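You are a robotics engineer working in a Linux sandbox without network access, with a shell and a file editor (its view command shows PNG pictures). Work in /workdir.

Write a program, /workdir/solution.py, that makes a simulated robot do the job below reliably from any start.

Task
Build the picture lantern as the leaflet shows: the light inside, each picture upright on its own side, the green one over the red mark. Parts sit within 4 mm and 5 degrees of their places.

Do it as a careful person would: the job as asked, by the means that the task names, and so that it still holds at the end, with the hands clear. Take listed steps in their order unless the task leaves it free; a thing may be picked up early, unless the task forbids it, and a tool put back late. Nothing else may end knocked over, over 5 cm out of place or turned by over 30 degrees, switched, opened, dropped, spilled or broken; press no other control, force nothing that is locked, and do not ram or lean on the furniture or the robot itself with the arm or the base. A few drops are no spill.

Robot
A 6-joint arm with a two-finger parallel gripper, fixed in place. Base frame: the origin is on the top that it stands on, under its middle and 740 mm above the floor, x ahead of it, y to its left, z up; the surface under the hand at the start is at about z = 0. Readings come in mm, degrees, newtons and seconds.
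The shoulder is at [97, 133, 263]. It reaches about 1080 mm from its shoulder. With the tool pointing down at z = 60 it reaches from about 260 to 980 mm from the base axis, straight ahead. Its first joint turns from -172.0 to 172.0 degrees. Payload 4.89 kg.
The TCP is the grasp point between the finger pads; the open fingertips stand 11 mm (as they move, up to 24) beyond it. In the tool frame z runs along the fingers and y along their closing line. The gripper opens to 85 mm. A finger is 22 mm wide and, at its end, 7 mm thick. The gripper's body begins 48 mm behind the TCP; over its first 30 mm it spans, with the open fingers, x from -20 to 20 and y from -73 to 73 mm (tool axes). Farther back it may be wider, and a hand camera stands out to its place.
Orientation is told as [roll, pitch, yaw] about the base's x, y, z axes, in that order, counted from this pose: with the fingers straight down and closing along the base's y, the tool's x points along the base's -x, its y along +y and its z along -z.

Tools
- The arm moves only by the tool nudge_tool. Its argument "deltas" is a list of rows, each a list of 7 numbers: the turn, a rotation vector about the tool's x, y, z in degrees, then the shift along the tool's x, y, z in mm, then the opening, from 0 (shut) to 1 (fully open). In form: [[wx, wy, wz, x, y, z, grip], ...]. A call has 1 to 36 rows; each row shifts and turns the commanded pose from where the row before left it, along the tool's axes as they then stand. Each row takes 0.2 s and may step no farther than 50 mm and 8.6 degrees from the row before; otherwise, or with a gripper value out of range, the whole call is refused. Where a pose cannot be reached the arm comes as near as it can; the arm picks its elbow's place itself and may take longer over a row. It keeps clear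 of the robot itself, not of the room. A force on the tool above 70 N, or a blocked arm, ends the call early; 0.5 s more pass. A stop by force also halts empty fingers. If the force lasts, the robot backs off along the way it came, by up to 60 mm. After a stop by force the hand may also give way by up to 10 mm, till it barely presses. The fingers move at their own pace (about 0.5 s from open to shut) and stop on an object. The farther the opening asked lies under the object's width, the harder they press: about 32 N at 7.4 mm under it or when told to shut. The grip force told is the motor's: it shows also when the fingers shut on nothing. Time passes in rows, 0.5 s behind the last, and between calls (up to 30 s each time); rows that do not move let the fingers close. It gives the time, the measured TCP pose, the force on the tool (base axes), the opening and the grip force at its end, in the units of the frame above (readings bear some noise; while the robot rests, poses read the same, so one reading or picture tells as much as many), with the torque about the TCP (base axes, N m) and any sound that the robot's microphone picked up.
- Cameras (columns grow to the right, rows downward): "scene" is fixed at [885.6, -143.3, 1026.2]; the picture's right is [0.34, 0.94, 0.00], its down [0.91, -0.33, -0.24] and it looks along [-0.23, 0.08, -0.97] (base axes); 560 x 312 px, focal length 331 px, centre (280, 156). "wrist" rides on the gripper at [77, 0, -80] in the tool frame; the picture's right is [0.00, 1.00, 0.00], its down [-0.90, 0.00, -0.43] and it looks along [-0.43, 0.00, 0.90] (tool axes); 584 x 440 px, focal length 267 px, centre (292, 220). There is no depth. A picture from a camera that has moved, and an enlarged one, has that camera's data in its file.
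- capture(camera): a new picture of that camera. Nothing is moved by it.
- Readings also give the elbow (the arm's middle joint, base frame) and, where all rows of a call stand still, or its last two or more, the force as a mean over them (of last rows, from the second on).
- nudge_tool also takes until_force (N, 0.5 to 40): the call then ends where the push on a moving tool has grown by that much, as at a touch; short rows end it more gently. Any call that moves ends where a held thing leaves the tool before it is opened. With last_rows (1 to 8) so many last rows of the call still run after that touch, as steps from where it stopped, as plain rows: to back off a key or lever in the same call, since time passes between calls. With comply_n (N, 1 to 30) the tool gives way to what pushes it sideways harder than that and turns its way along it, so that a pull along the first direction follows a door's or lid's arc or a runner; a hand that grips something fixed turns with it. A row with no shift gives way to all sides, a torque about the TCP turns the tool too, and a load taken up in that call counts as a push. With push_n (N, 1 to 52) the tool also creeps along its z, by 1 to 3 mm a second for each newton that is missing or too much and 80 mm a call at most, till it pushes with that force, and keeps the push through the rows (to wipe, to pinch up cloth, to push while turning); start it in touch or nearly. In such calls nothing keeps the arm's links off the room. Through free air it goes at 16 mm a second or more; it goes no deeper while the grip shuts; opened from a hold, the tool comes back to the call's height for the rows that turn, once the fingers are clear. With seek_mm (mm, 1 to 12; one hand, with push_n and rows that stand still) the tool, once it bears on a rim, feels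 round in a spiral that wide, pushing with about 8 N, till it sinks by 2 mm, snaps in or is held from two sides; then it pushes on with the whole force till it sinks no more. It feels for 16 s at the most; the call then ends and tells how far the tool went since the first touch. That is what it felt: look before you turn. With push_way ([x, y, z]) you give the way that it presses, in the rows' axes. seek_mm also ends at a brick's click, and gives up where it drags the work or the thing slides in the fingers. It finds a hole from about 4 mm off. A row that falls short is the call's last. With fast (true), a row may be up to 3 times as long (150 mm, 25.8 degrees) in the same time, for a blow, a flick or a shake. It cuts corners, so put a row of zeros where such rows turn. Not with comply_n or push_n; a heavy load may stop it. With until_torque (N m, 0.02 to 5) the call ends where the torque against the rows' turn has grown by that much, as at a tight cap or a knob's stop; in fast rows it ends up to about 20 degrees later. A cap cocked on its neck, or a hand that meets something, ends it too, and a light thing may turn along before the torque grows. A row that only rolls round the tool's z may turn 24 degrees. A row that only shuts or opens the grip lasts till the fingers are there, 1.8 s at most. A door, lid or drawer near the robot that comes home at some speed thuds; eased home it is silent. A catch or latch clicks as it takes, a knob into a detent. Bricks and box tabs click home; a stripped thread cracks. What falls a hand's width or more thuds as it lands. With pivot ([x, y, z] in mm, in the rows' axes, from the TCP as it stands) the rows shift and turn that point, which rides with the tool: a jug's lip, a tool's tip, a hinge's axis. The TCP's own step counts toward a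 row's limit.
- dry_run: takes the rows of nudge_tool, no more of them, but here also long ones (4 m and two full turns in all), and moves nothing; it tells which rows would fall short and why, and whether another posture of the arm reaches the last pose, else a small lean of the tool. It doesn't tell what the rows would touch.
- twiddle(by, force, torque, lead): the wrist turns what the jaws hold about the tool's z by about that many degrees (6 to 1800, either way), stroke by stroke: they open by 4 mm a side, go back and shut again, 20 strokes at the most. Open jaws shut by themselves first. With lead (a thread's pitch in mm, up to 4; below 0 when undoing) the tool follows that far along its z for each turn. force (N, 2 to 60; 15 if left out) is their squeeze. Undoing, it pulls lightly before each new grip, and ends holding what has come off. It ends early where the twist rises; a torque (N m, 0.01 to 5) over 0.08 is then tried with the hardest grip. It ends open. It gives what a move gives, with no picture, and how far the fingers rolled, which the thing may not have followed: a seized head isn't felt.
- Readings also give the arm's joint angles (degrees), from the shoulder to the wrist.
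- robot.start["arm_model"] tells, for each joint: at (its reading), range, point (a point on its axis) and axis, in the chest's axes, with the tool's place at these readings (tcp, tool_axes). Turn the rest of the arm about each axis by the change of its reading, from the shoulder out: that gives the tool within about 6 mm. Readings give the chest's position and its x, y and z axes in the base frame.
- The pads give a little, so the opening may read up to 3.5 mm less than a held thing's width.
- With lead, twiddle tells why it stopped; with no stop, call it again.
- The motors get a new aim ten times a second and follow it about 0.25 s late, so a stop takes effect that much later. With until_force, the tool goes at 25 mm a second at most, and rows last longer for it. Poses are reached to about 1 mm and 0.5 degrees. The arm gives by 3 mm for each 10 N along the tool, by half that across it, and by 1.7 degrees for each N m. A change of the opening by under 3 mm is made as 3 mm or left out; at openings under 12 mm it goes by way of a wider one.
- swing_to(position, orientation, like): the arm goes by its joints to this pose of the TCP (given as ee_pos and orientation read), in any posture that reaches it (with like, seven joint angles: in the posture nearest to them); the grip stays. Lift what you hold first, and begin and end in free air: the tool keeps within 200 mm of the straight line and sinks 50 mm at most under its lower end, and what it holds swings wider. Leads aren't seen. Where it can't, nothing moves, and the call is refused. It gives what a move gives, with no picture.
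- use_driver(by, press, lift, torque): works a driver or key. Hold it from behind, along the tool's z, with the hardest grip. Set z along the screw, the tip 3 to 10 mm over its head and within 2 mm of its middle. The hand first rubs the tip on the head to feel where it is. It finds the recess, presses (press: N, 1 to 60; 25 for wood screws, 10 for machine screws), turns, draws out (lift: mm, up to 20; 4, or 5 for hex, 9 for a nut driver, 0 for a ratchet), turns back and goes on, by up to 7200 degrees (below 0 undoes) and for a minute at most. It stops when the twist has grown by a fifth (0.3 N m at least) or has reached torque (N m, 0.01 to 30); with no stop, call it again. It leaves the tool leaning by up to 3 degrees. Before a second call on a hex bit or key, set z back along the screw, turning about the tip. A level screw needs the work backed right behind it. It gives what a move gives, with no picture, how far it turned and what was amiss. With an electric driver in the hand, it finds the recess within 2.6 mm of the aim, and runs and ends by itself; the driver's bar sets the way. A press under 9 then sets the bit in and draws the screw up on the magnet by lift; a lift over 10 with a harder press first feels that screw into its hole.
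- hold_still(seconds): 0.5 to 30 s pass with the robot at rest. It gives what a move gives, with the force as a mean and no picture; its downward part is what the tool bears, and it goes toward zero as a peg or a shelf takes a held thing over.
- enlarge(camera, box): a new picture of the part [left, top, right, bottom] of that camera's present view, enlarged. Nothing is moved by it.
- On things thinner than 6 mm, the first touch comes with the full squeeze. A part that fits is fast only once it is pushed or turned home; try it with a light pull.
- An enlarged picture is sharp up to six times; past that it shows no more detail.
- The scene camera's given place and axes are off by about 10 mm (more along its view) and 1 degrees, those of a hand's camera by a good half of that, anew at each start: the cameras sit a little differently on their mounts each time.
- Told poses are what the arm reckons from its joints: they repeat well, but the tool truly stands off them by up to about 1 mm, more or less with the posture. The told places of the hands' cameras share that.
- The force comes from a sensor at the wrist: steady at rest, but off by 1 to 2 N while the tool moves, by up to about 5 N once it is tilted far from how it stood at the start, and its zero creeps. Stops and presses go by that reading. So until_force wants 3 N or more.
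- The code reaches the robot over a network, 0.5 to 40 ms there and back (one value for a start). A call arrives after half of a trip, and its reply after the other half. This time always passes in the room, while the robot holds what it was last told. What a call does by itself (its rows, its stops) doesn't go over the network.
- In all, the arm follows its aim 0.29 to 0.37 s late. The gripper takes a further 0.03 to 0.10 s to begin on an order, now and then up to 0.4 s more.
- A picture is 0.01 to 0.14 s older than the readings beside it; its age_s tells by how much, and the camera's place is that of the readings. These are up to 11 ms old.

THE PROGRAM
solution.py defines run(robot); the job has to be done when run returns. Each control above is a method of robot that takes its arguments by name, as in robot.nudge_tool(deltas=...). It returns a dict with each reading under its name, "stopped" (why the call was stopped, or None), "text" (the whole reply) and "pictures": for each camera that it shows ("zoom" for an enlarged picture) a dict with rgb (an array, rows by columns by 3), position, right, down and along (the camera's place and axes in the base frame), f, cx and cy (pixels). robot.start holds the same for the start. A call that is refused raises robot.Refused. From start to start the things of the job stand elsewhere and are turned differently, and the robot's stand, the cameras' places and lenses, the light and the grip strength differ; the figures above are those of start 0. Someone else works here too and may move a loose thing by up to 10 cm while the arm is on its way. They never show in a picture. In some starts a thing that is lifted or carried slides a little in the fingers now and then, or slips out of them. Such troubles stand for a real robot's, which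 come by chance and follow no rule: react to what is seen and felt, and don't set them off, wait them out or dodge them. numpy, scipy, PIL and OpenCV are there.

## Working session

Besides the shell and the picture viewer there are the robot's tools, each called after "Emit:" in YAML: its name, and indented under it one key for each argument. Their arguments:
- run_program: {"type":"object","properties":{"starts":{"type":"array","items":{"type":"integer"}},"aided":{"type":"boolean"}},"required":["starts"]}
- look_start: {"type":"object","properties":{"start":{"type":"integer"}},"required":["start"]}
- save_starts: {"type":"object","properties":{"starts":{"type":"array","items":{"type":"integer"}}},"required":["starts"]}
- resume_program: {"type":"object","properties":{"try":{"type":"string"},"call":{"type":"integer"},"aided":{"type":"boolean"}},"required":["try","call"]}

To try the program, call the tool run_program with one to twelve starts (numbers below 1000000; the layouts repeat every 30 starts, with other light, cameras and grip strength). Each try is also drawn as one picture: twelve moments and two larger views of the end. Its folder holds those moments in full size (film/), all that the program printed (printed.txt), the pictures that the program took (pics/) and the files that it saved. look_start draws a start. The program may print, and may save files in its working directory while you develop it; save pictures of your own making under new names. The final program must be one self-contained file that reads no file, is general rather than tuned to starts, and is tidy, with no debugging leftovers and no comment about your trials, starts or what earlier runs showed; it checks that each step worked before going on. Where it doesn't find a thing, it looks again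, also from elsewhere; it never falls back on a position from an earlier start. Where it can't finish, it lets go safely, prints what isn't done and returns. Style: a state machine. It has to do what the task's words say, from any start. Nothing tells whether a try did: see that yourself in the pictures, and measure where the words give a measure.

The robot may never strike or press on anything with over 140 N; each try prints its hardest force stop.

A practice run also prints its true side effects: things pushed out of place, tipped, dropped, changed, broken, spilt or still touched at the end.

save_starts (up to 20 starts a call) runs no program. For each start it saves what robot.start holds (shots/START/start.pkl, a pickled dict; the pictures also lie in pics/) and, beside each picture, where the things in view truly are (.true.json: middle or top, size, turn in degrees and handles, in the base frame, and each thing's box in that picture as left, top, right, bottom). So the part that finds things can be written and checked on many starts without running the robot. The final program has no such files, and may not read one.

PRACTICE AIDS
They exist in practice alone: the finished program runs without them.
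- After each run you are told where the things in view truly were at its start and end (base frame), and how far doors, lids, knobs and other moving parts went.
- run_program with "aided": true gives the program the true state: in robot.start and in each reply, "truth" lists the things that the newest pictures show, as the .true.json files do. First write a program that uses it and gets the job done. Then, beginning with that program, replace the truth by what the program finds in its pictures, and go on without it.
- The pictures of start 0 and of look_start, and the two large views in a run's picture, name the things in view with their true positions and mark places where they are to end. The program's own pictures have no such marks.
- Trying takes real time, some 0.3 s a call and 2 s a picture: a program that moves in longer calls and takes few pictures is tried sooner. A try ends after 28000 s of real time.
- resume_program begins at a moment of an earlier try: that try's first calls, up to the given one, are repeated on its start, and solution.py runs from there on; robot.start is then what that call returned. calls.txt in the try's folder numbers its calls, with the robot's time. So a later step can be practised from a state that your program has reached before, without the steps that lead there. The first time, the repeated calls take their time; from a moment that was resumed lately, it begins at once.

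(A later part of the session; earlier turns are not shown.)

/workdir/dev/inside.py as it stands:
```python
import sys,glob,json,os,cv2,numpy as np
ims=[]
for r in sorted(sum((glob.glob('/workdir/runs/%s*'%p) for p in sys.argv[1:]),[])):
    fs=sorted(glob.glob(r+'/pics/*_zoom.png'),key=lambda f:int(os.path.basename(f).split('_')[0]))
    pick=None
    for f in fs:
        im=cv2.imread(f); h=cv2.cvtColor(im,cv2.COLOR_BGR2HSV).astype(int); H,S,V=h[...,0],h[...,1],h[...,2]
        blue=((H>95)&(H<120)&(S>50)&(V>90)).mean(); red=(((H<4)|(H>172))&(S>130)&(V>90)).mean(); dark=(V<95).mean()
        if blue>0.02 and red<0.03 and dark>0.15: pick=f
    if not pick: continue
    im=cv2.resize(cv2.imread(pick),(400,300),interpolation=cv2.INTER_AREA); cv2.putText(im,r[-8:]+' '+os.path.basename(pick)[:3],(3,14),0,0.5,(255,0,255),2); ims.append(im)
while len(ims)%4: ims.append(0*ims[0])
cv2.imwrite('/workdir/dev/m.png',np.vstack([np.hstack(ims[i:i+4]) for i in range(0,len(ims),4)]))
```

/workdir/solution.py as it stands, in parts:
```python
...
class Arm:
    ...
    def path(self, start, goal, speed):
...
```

View /workdir/dev/m.png

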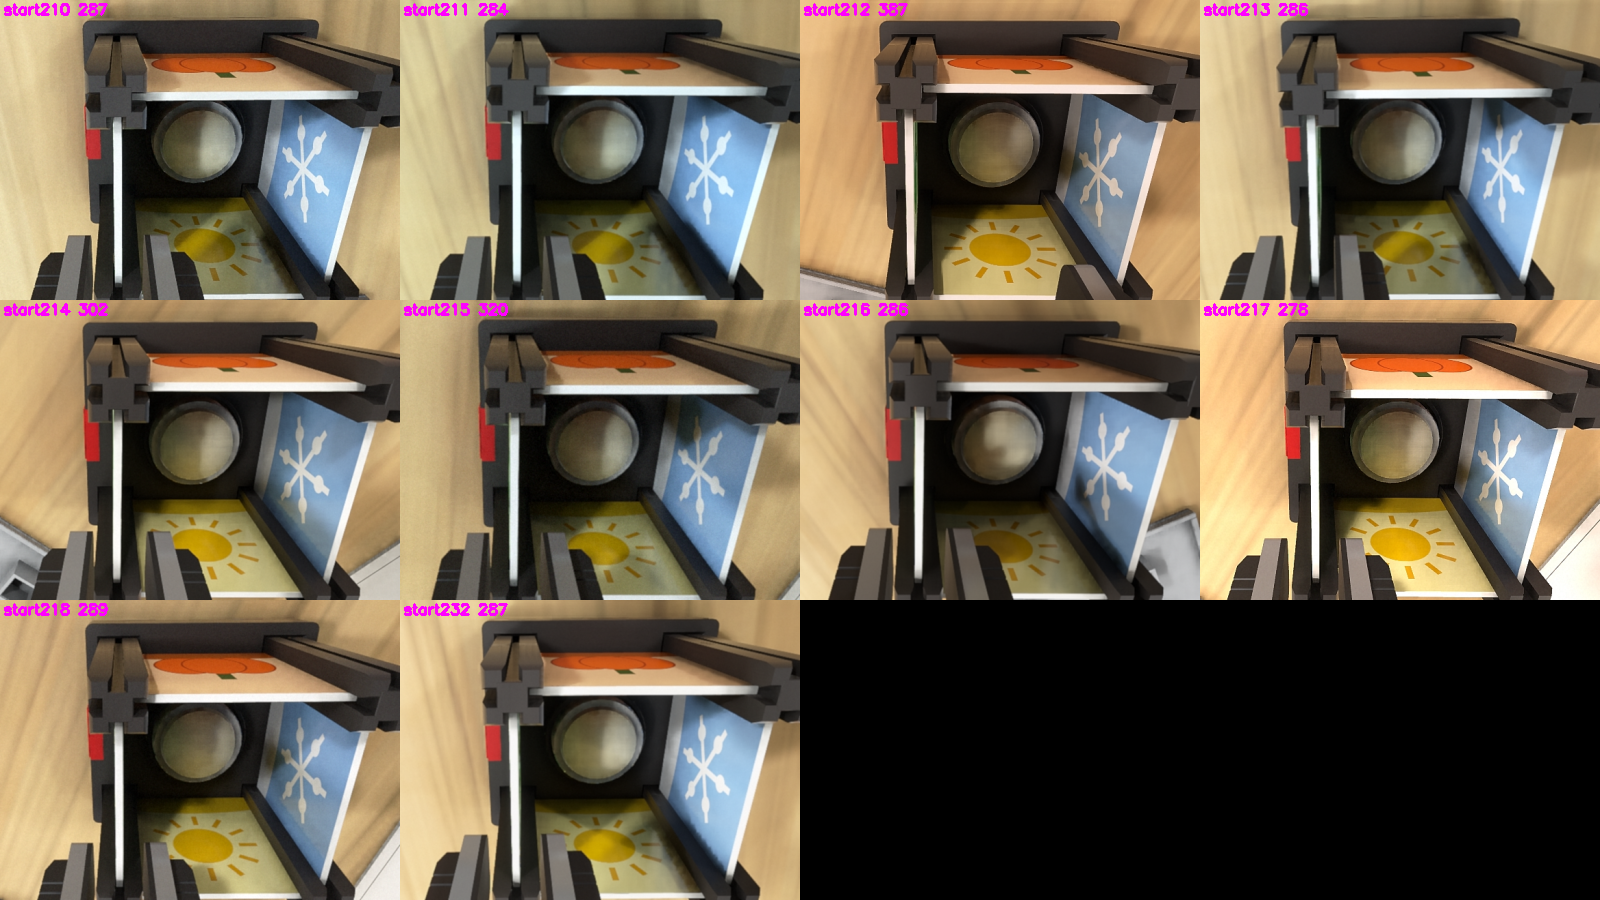

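Emit:
run_program:
  starts: [220,221,222,223,224,225,226,227,228,229,249]

```text
start 220: the program ran to its end; ended at 469 s after 281 calls; force stops 0; side effects: none; picture: runs/036_start220/film.png
truly, at the start (base frame, mm): lantern base middle [700.0, 55.0, 17.0], turned 48.0 degrees; puck light middle [734.0, -92.0, 13.0], turned 179.0 degrees; lantern roof middle [407.0, -192.0, 34.0], turned 39.0 degrees; grooved post middle [749.0, 226.0, 64.0], turned 45.0 degrees; picture panel middle [880.0, 324.0, 49.0], turned 45.0 degrees; grooved post middle [790.0, 267.0, 64.0], turned 45.0 degrees; picture panel middle [945.0, 259.0, 49.0], turned 45.0 degrees; grooved post middle [813.0, 163.0, 64.0], turned 45.0 degrees; picture panel middle [847.0, 357.0, 49.0], turned 45.0 degrees; grooved post middle [854.0, 204.0, 64.0], turned 45.0 degrees; picture panel middle [911.0, 293.0, 49.0], turned 45.0 degrees; leaflet middle [435.0, 231.0, 133.0], turned 47.0 degrees; label printer lid middle [243.0, 648.0, 279.0], turned to -0.0 degrees (shut 0.0, open 92.0); label printer middle [216.0, 672.0, 195.0], turned -135.0 degrees
truly, at the end (base frame, mm): lantern base middle [700.0, 55.0, 17.0], turned 48.0 degrees; lantern roof middle [700.0, 54.0, 148.0], turned 48.0 degrees; grooved post middle [704.0, -9.0, 66.0], turned -42.0 degrees; picture panel middle [667.0, 84.0, 71.0], turned -132.0 degrees; grooved post middle [764.0, 58.0, 66.0], turned -42.0 degrees; picture panel middle [671.0, 21.0, 71.0], turned -42.0 degrees; grooved post middle [637.0, 51.0, 66.0], turned -132.0 degrees; grooved post middle [697.0, 118.0, 66.0], turned 48.0 degrees; picture panel middle [734.0, 25.0, 71.0], turned 48.0 degrees; leaflet middle [437.0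, 231.0, 133.0], turned 47.0 degrees; label printer lid middle [243.0, 648.0, 279.0], turned to -0.0 degrees (shut 0.0, open 92.0); label printer middle [216.0, 672.0, 195.0], turned -135.0 degrees
truly, parts that move: label printer lid turns from 0 (shut) to 92 (open) degrees: -0 at the start, -0 to -0 on the way, -0 at the end
The lantern is built.

start 221: the program ran to its end; ended at 480 s after 281 calls; force stops 0; side effects: none; picture: runs/036_start221/film.png
truly, at the start (base frame, mm): lantern base middle [587.0, 69.0, 17.0], turned 27.0 degrees; puck light middle [726.0, 14.0, 13.0], turned 156.0 degrees; lantern roof middle [360.0, -163.0, 34.0], turned 45.0 degrees; grooved post middle [714.0, 262.0, 64.0], turned 45.0 degrees; picture panel middle [844.0, 359.0, 49.0], turned 45.0 degrees; grooved post middle [755.0, 303.0, 64.0], turned 45.0 degrees; picture panel middle [909.0, 294.0, 49.0], turned 45.0 degrees; grooved post middle [778.0, 198.0, 64.0], turned 45.0 degrees; picture panel middle [812.0, 392.0, 49.0], turned 45.0 degrees; grooved post middle [819.0, 239.0, 64.0], turned 45.0 degrees; picture panel middle [875.0, 328.0, 49.0], turned 45.0 degrees; lantern roof tray middle [392.0, -131.0, 5.0], turned 45.0 degrees
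truly, at the end (base frame, mm): lantern base middle [587.0, 69.0, 17.0], turned 27.0 degrees; lantern roof middle [587.0, 69.0, 148.0], turned 117.0 degrees; grooved post middle [568.0, 8.0, 66.0], turned -63.0 degrees; picture panel middle [567.0, 109.0, 71.0], turned -152.0 degrees; grooved post middle [648.0, 50.0, 66.0], turned 27.0 degrees; grooved post middle [527.0, 88.0, 66.0], turned 118.0 degrees; grooved post middle [607.0, 130.0, 66.0], turned 27.0 degrees; picture panel middle [608.0, 29.0, 71.0], turned 27.0 degrees; leaflet middle [430.0, 262.0, 133.0], turned 44.0 degrees
The lantern is built.

start 222: the program ran to its end; ended at 478 s after 282 calls; force stops 0; side effects: none; picture: runs/036_start222/film.png
truly, at the start (base frame, mm): lantern base middle [549.0, 47.0, 17.0], turned 72.0 degrees; puck light middle [737.0, -21.0, 13.0], turned 93.0 degrees; lantern roof middle [363.0, -211.0, 34.0], turned 54.0 degrees; grooved post middle [661.0, 210.0, 64.0], turned 43.0 degrees; picture panel middle [794.0, 303.0, 49.0], turned 43.0 degrees; grooved post middle [703.0, 249.0, 64.0], turned 43.0 degrees; picture panel middle [857.0, 235.0, 49.0], turned 43.0 degrees; grooved post middle [722.0, 144.0, 64.0], turned 43.0 degrees; picture panel middle [763.0, 336.0, 49.0], turned 43.0 degrees; grooved post middle [764.0, 183.0, 64.0], turned 43.0 degrees; picture panel middle [824.0, 271.0, 49.0], turned 43.0 degrees; leaflet middle [329.0, 195.0, 133.0], turned 51.0 degrees; label printer middle [109.0, 636.0, 195.0], turned -135.0 degrees
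truly, at the end (base frame, mm): lantern base middle [549.0, 47.0, 17.0], turned 72.0 degrees; lantern roof middle [549.0, 48.0, 148.0], turned 72.0 degrees; grooved post middle [578.0, -9.0, 66.0], turned -18.0 degrees; picture panel middle [506.0, 61.0, 71.0], turned -108.0 degrees; grooved post middle [605.0, 76.0, 66.0], turned -18.0 degrees; grooved post middle [492.0, 18.0, 66.0], turned -108.0 degrees; grooved post middle [520.0, 104.0, 66.0], turned 72.0 degrees; picture panel middle [592.0, 34.0, 71.0], turned 72.0 degrees; leaflet middle [324.0, 198.0, 133.0], turned 50.0 degrees; label printer middle [109.0, 636.0, 195.0], turned -135.0 degrees
The lantern is built.

start 223: the program ran to its end; ended at 824 s after 443 calls; force stops 0; side effects: none; picture: runs/036_start223/film.png
truly, at the start (base frame, mm): lantern base middle [616.0, -7.0, 17.0], turned 37.0 degrees; puck light middle [349.0, -113.0, 17.0], turned 42.0 degrees; lantern roof middle [306.0, -239.0, 34.0], turned 44.0 degrees; grooved post middle [681.0, 161.0, 64.0], turned 44.0 degrees; picture panel middle [813.0, 256.0, 49.0], turned 44.0 degrees; grooved post middle [723.0, 201.0, 64.0], turned 44.0 degrees; picture panel middle [876.0, 190.0, 49.0], turned 44.0 degrees; grooved post middle [743.0, 96.0, 64.0], turned 44.0 degrees; picture panel middle [781.0, 289.0, 49.0], turned 44.0 degrees; grooved post middle [785.0, 136.0, 64.0], turned 44.0 degrees; picture panel middle [843.0, 225.0, 49.0], turned 44.0 degrees; leaflet middle [386.0, 202.0, 133.0], turned 47.0 degrees; lantern roof tray middle [338.0, -207.0, 5.0], turned 44.0 degrees
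truly, at the end (base frame, mm): lantern base middle [616.0, -7.0, 17.0], turned 37.0 degrees; lantern roof middle [617.0, -7.0, 148.0], turned 37.0 degrees; picture panel middle [589.0, 29.0, 71.0], turned 37.0 degrees; grooved post middle [553.0, 2.0, 66.0], turned 127.0 degrees; grooved post middle [625.0, 56.0, 66.0], turned 37.0 degrees; leaflet middle [384.0, 204.0, 133.0], turned 46.0 degrees; label printer middle [145.0, 601.0, 195.0], turned -135.0 degrees
CARRY (post 1): a move ended early (stopped in row 14: the held thing left the tool; the commanded pose is now the measured one)
CARRY (post 4): a move ended early (stopped in row 14: the held thing left the tool; the commanded pose is now the measured one)
CARRY (post 4): a move ended early (stopped in row 10: the held thing left the tool; the commanded pose is now the measured one)
CARRY (blue picture): a move ended early (stopped in row 25: the held thing left the tool; the commanded pose is now the measured one)
The lantern is built.

start 224: the program ran to its end; ended at 467 s after 278 calls; force stops 0; side effects: none; picture: runs/036_start224/film.png
truly, at the start (base frame, mm): lantern base middle [613.0, 18.0, 17.0], turned 24.0 degrees; puck light middle [486.0, -120.0, 17.0], turned 47.0 degrees; lantern roof middle [389.0, -217.0, 34.0], turned 57.0 degrees; grooved post middle [714.0, 191.0, 64.0], turned 45.0 degrees; picture panel middle [844.0, 289.0, 49.0], turned 45.0 degrees; grooved post middle [755.0, 232.0, 64.0], turned 45.0 degrees; picture panel middle [909.0, 224.0, 49.0], turned 45.0 degrees; grooved post middle [778.0, 127.0, 64.0], turned 45.0 degrees; picture panel middle [812.0, 321.0, 49.0], turned 45.0 degrees; grooved post middle [819.0, 168.0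, 64.0], turned 45.0 degrees; picture panel middle [875.0, 258.0, 49.0], turned 45.0 degrees; leaflet middle [438.0, 238.0, 133.0], turned 44.0 degrees; lantern panel tray middle [813.0, 226.0, 11.0], turned 45.0 degrees
truly, at the end (base frame, mm): lantern base middle [613.0, 18.0, 17.0], turned 24.0 degrees; lantern roof middle [613.0, 19.0, 148.0], turned 114.0 degrees; grooved post middle [590.0, -41.0, 66.0], turned -66.0 degrees; picture panel middle [595.0, 59.0, 71.0], turned -156.0 degrees; grooved post middle [672.0, -5.0, 66.0], turned 24.0 degrees; grooved post middle [554.0, 41.0, 66.0], turned 114.0 degrees; grooved post middle [636.0, 78.0, 66.0], turned 24.0 degrees; leaflet middle [432.0, 242.0, 133.0], turned 43.0 degrees
The lantern is built.

start 225: the program ran to its end; ended at 451 s after 266 calls; force stops 0; side effects: none; picture: runs/036_start225/film.png
truly, at the start (base frame, mm): lantern base middle [681.0, 45.0, 17.0], turned 28.0 degrees; puck light middle [488.0, -119.0, 17.0], turned -178.0 degrees; lantern roof middle [421.0, -225.0, 34.0], turned 74.0 degrees; grooved post middle [748.0, 230.0, 64.0], turned 45.0 degrees; picture panel middle [878.0, 327.0, 49.0], turned 45.0 degrees; grooved post middle [789.0, 271.0, 64.0], turned 45.0 degrees; picture panel middle [943.0, 262.0, 49.0], turned 45.0 degrees; grooved post middle [812.0, 166.0, 64.0], turned 45.0 degrees; picture panel middle [846.0, 360.0, 49.0], turned 45.0 degrees; grooved post middle [853.0, 207.0, 64.0], turned 45.0 degrees; picture panel middle [909.0, 296.0, 49.0], turned 45.0 degrees; lantern roof tray middle [434.0, -182.0, 5.0], turned 74.0 degrees; leaflet middle [458.0, 274.0, 133.0], turned 51.0 degrees
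truly, at the end (base frame, mm): lantern base middle [681.0, 45.0, 17.0], turned 28.0 degrees; lantern roof middle [681.0, 44.0, 148.0], turned 118.0 degrees; leaflet middle [458.0, 274.0, 133.0], turned 51.0 degrees; lantern panel tray middle [848.0, 265.0, 11.0], turned 45.0 degrees; lantern roof tray middle [434.0, -182.0, 5.0], turned 74.0 degrees
The lantern is built.

start 226: the program ran to its end; ended at 497 s after 289 calls; force stops 0; side effects: none; picture: runs/036_start226/film.png
truly, at the start (base frame, mm): lantern base middle [611.0, -1.0, 17.0], turned 59.0 degrees; puck light middle [681.0, -118.0, 13.0], turned 149.0 degrees; lantern roof middle [336.0, -243.0, 34.0], turned 41.0 degrees; grooved post middle [684.0, 166.0, 64.0], turned 46.0 degrees; picture panel middle [813.0, 266.0, 49.0], turned 46.0 degrees; grooved post middle [725.0, 208.0, 64.0], turned 46.0 degrees; picture panel middle [879.0, 202.0, 49.0], turned 46.0 degrees; grooved post middle [749.0, 104.0, 64.0], turned 46.0 degrees; picture panel middle [780.0, 298.0, 49.0], turned 46.0 degrees; grooved post middle [789.0, 145.0, 64.0], turned 46.0 degrees; picture panel middle [844.0, 235.0, 49.0], turned 46.0 degrees; leaflet middle [389.0, 174.0, 133.0], turned 45.0 degrees; lantern roof tray middle [370.0, -214.0, 5.0], turned 41.0 degrees
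truly, at the end (base frame, mm): lantern base middle [611.0, -1.0, 17.0], turned 59.0 degrees; lantern roof middle [611.0, -1.0, 148.0], turned 59.0 degrees; grooved post middle [626.0, -63.0, 66.0], turned -31.0 degrees; picture panel middle [572.0, 22.0, 71.0], turned -121.0 degrees; grooved post middle [672.0, 14.0, 66.0], turned -31.0 degrees; grooved post middle [549.0, -17.0, 66.0], turned -121.0 degrees; grooved post middle [595.0, 61.0, 66.0], turned 149.0 degrees; picture panel middle [649.0, -25.0, 71.0], turned 59.0 degrees; leaflet middle [380.0, 182.0, 133.0], turned 44.0 degrees
The lantern is built.

start 227: the program ran to its end; ended at 474 s after 283 calls; force stops 0; side effects: none; picture: runs/036_start227/film.png
truly, at the start (base frame, mm): lantern base middle [585.0, 26.0, 17.0], turned 61.0 degrees; puck light middle [519.0, -86.0, 13.0], turned -150.0 degrees; lantern roof middle [310.0, -218.0, 34.0], turned 35.0 degrees; grooved post middle [644.0, 189.0, 64.0], turned 47.0 degrees; picture panel middle [770.0, 291.0, 49.0], turned 47.0 degrees; grooved post middle [683.0, 231.0, 64.0], turned 47.0 degrees; picture panel middle [838.0, 229.0, 49.0], turned 47.0 degrees; grooved post middle [710.0, 128.0, 64.0], turned 47.0 degrees; picture panel middle [736.0, 322.0, 49.0], turned 47.0 degrees; grooved post middle [749.0, 170.0, 64.0], turned 47.0 degrees; picture panel middle [802.0, 262.0, 49.0], turned 47.0 degrees; leaflet middle [357.0, 219.0, 133.0], turned 37.0 degrees; lantern panel tray middle [741.0, 228.0, 11.0], turned 47.0 degrees
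truly, at the end (base frame, mm): lantern base middle [585.0, 26.0, 17.0], turned 61.0 degrees; lantern roof middle [585.0, 26.0, 148.0], turned 61.0 degrees; grooved post middle [602.0, -35.0, 66.0], turned -29.0 degrees; picture panel middle [545.0, 48.0, 71.0], turned -119.0 degrees; grooved post middle [646.0, 43.0, 66.0], turned -29.0 degrees; grooved post middle [523.0, 8.0, 66.0], turned -119.0 degrees; grooved post middle [567.0, 87.0, 66.0], turned 61.0 degrees; picture panel middle [625.0, 5.0, 71.0], turned 61.0 degrees; leaflet middle [347.0, 229.0, 133.0], turned 36.0 degrees; label printer lid middle [137.0, 613.0, 279.0], turned to -0.0 degrees (shut 0.0, open 92.0); label printer middle [110.0, 636.0, 195.0], turned -135.0 degrees
truly, parts that move: label printer lid turns from 0 (shut) to 92 (open) degrees: -0 at the start, -0 to -0 on the way, -0 at the end
The lantern is built.

start 228: the program ran to its end; ended at 494 s after 282 calls; force stops 0; side effects: none; picture: runs/036_start228/film.png
truly, at the start (base frame, mm): lantern base middle [551.0, 3.0, 17.0], turned 51.0 degrees; puck light middle [455.0, -74.0, 13.0], turned 144.0 degrees; lantern roof middle [311.0, -219.0, 34.0], turned 54.0 degrees; grooved post middle [643.0, 191.0, 64.0], turned 45.0 degrees; picture panel middle [774.0, 289.0, 49.0], turned 45.0 degrees; grooved post middle [684.0, 232.0, 64.0], turned 45.0 degrees; picture panel middle [839.0, 224.0, 49.0], turned 45.0 degrees; grooved post middle [707.0, 127.0, 64.0], turned 45.0 degrees; picture panel middle [741.0, 321.0, 49.0], turned 45.0 degrees; grooved post middle [748.0, 168.0, 64.0], turned 45.0 degrees; picture panel middle [805.0, 258.0, 49.0], turned 45.0 degrees; label printer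 lid middle [137.0, 613.0, 279.0], turned to -0.0 degrees (shut 0.0, open 92.0); label printer middle [109.0, 636.0, 195.0], turned -135.0 degrees; ink pad middle [367.0, 778.0, 128.0], turned -135.0 degrees; leaflet middle [355.0, 231.0, 133.0], turned 39.0 degrees; rubber stamp middle [474.0, 870.0, 159.0], turned -135.0 degrees
truly, at the end (base frame, mm): lantern base middle [551.0, 3.0, 17.0], turned 51.0 degrees; lantern roof middle [551.0, 2.0, 148.0], turned 51.0 degrees; grooved post middle [557.0, -60.0, 66.0], turned -39.0 degrees; picture panel middle [516.0, 31.0, 71.0], turned -129.0 degrees; grooved post middle [614.0, 10.0, 66.0], turned -39.0 degrees; grooved post middle [487.0, -4.0, 66.0], turned -129.0 degrees; picture panel middle [579.0, 38.0, 71.0], turned 141.0 degrees; grooved post middle [544.0, 66.0, 66.0], turned 51.0 degrees; picture panel middle [586.0, -25.0, 71.0], turned 51.0 degrees; label printer lid middle [137.0, 613.0, 279.0], turned to -0.0 degrees (shut 0.0, open 92.0); leaflet middle [350.0, 236.0, 133.0], turned 38.0 degrees; label printer middle [109.0, 636.0, 195.0], turned -135.0 degrees
truly, parts that move: label printer lid turns from 0 (shut) to 92 (open) degrees: -0 at the start, -0 to -0 on the way, -0 at the end
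The lantern is built.

start 229: the program ran to its end; ended at 471 s after 280 calls; force stops 0; side effects: none; picture: runs/036_start229/film.png
truly, at the start (base frame, mm): lantern base middle [513.0, 60.0, 17.0], turned 32.0 degrees; puck light middle [363.0, -63.0, 17.0], turned -108.0 degrees; lantern roof middle [261.0, -199.0, 34.0], turned 123.0 degrees; grooved post middle [613.0, 241.0, 64.0], turned 42.0 degrees; picture panel middle [748.0, 332.0, 49.0], turned 42.0 degrees; grooved post middle [656.0, 280.0, 64.0], turned 42.0 degrees; picture panel middle [809.0, 263.0, 49.0], turned 42.0 degrees; grooved post middle [673.0, 174.0, 64.0], turned 42.0 degrees; picture panel middle [717.0, 366.0, 49.0], turned 42.0 degrees; grooved post middle [716.0, 213.0, 64.0], turned 42.0 degrees; picture panel middle [777.0, 299.0, 49.0], turned 42.0 degrees; lantern panel tray middle [713.0, 271.0, 11.0], turned 42.0 degrees; leaflet middle [295.0, 241.0, 133.0], turned 51.0 degrees
truly, at the end (base frame, mm): lantern base middle [513.0, 60.0, 17.0], turned 32.0 degrees; lantern roof middle [513.0, 60.0, 148.0], turned -148.0 degrees; grooved post middle [498.0, -2.0, 66.0], turned -58.0 degrees; picture panel middle [489.0, 99.0, 71.0], turned -148.0 degrees; grooved post middle [575.0, 46.0, 66.0], turned 32.0 degrees; grooved post middle [451.0, 74.0, 66.0], turned 122.0 degrees; grooved post middle [527.0, 122.0, 66.0], turned 32.0 degrees; leaflet middle [287.0, 247.0, 133.0], turned 51.0 degrees; label printer middle [74.0, 672.0, 195.0], turned -135.0 degrees
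The lantern is built.

start 249: the program ran to its end; ended at 517 s after 309 calls; force stops 0; side effects: none; picture: runs/036_start249/film.png
truly, at the start (base frame, mm): lantern base middle [620.0, -24.0, 17.0], turned 58.0 degrees; puck light middle [455.0, 1.0, 13.0], turned 44.0 degrees; lantern roof middle [338.0, -258.0, 34.0], turned 39.0 degrees; grooved post middle [693.0, 177.0, 64.0], turned 42.0 degrees; picture panel middle [828.0, 268.0, 49.0], turned 42.0 degrees; grooved post middle [736.0, 216.0, 64.0], turned 42.0 degrees; picture panel middle [890.0, 200.0, 49.0], turned 42.0 degrees; grooved post middle [754.0, 110.0, 64.0], turned 42.0 degrees; picture panel middle [797.0, 302.0, 49.0], turned 42.0 degrees; grooved post middle [797.0, 149.0, 64.0], turned 42.0 degrees; picture panel middle [858.0, 235.0, 49.0], turned 42.0 degrees; leaflet middle [416.0, 204.0, 133.0], turned 45.0 degrees; lantern roof tray middle [372.0, -229.0, 5.0], turned 39.0 degrees
truly, at the end (base frame, mm): lantern base middle [620.0, -24.0, 17.0], turned 58.0 degrees; lantern roof middle [620.0, -24.0, 148.0], turned 59.0 degrees; picture panel middle [582.0, -1.0, 71.0], turned -121.0 degrees; grooved post middle [682.0, -9.0, 66.0], turned -32.0 degrees; grooved post middle [558.0, -39.0, 66.0], turned -122.0 degrees; grooved post middle [606.0, 38.0, 66.0], turned 59.0 degrees; leaflet middle [417.0, 205.0, 133.0], turned 44.0 degrees
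CARRY (light): a move ended early (stopped in row 4: the held thing left the tool; the commanded pose is now the measured one)
The lantern is built.
```

```bash
cd /workdir && python3 dev/inside.py 036 && cp dev/m.png dev/m2.png && python3 - <<'EOF'
import glob,os,cv2,numpy as np
def pics(r): return sorted(glob.glob('/workdir/runs/%s/pics/*.png'%r),key=lambda f:int(os.path.basename(f).split('_')[0]))
n=lambda f:int(os.path.basename(f).split('_')[0])
fs=[f for f in pics('035_start212') if n(f)<=387][-4:]+pics('036_start223')[-2:]
def light(r):
    out=[]
    for f in pics(r):
        if 45<n(f)<100 and 'zoom' in f: out.append(f)
    return out
fs+=light('036_start249')[:6]
ims=[]
for f in fs:
    im=cv2.resize(cv2.imread(f),(400,300),interpolation=cv2.INTER_AREA); cv2.putText(im,f.split('/')[3][4:]+' '+os.path.basename(f),(3,14),0,0.5,(255,0,255),2); ims.append(im)
while len(ims)%4: ims.append(0*ims[0])
cv2.imwrite('/workdir/dev/m.png',np.vstack([np.hstack(ims[i:i+4]) for i in range(0,len(ims),4)]))
EOF
md5sum solution.py runs/036_start249/solution.py runs/034_start200/solution.py
```

```text
2147d2c20fedfbdbbcbba290c38af085  solution.py
2147d2c20fedfbdbbcbba290c38af085  runs/036_start249/solution.py
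2147d2c20fedfbdbbcbba290c38af085  runs/034_start200/solution.py
```

View /workdir/dev/m2.png

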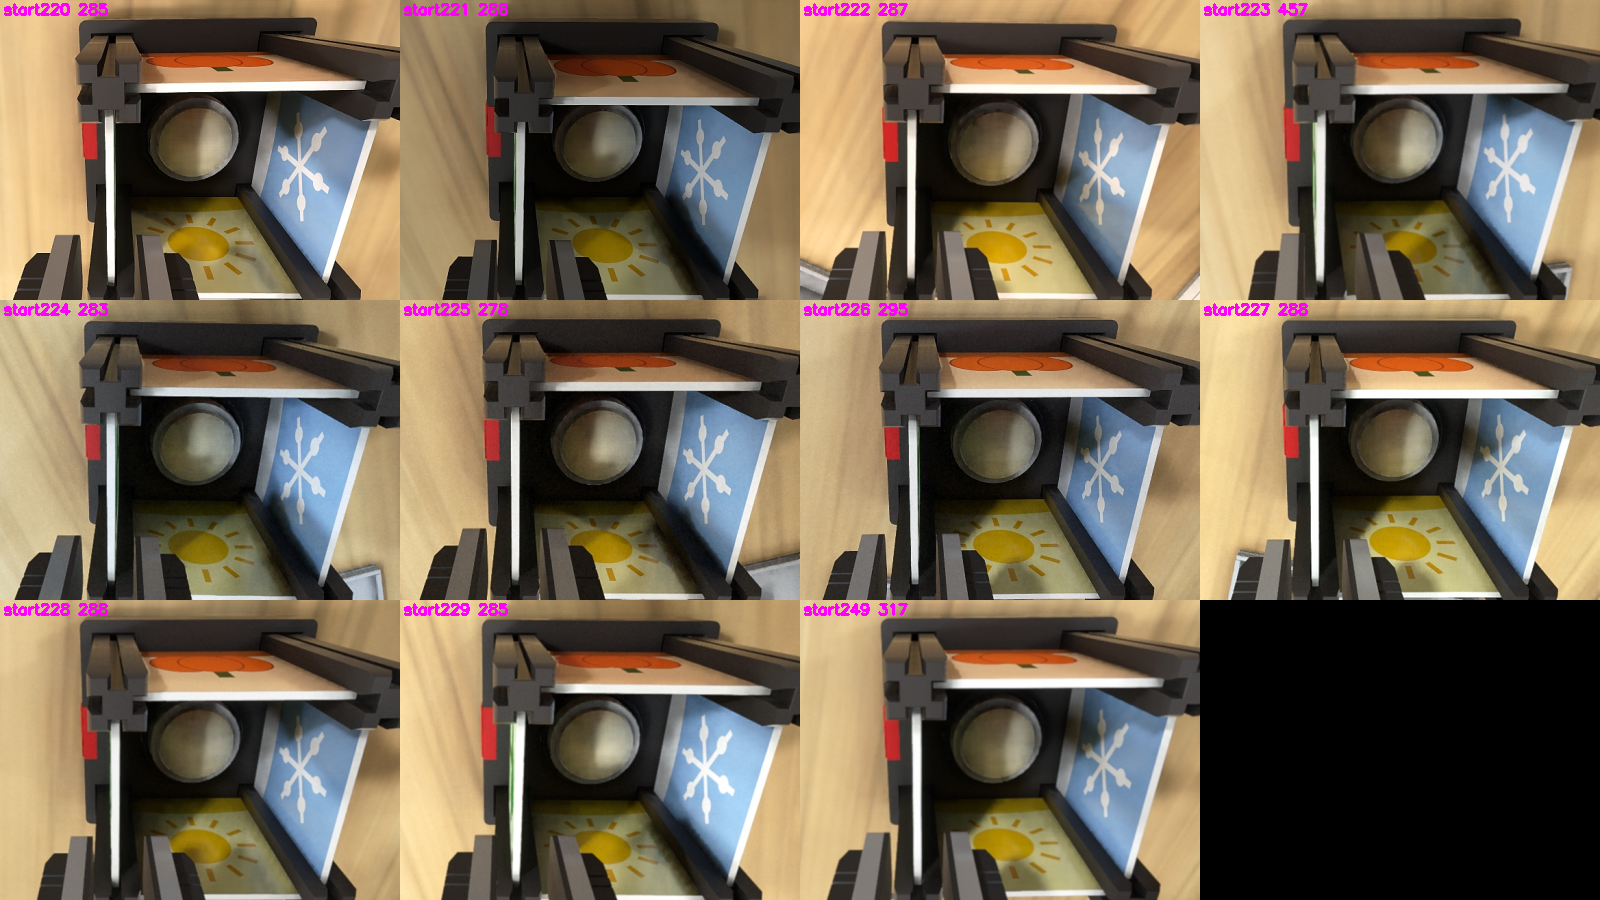

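View /workdir/dev/m.png

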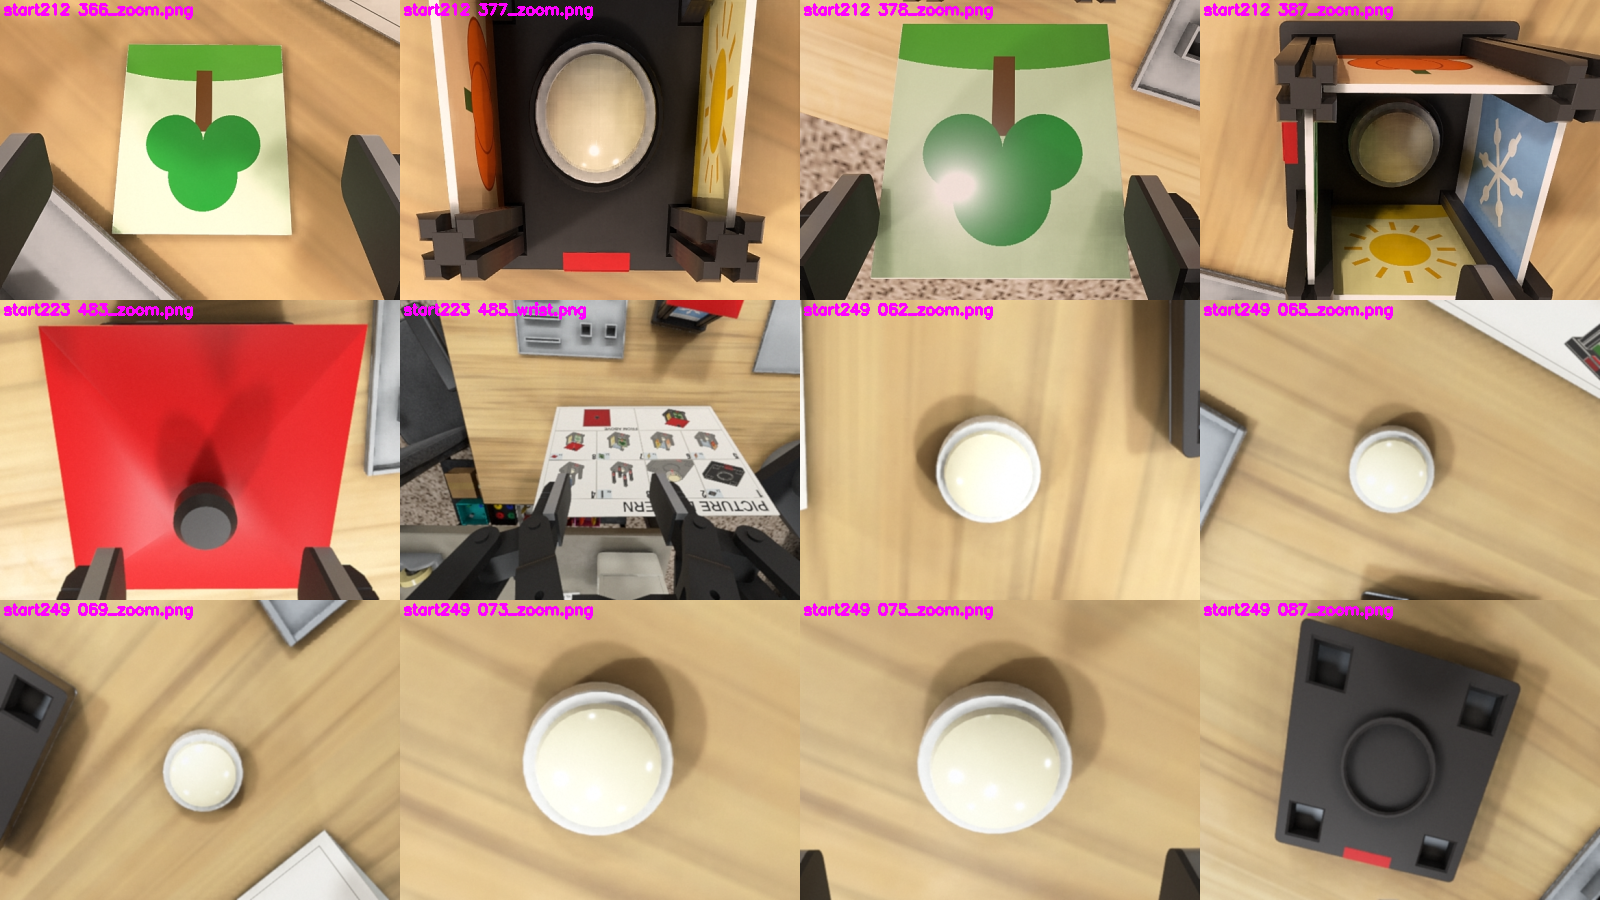

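```bash
cd /workdir && cat runs/035_start212/pics/378_zoom.json; echo; ls runs/035_start212/pics | grep png | tail -8 | tr '\n' ' '; grep -h "left the tool" runs/03[456]*/printed.txt | wc -l; grep -l "left the tool" runs/03[456]*/printed.txt | wc -l; grep -H -v "left the tool\|is built" runs/03[456]*/printed.txt; grep -L "is built" runs/03[456]*/printed.txt
```

```text
{"position": [581.4, -46.7, 322.9], "right": [0.4139, 0.9104, 0.0003], "down": [0.8196, -0.3728, 0.435], "along": [0.3961, -0.1797, -0.9004], "f": 538.7, "cx": 319.2, "cy": 183.7, "age_s": 0.037}
378_zoom.png 387_zoom.png 391_zoom.png 393_zoom.png 402_zoom.png 403_zoom.png 414_zoom.png 416_wrist.png 13
6
runs/034_start206/printed.txt:SEAT (roof): it stopped 8 mm over its seat
runs/034_start207/printed.txt:SEAT (light): it stopped 5 mm over its seat
```

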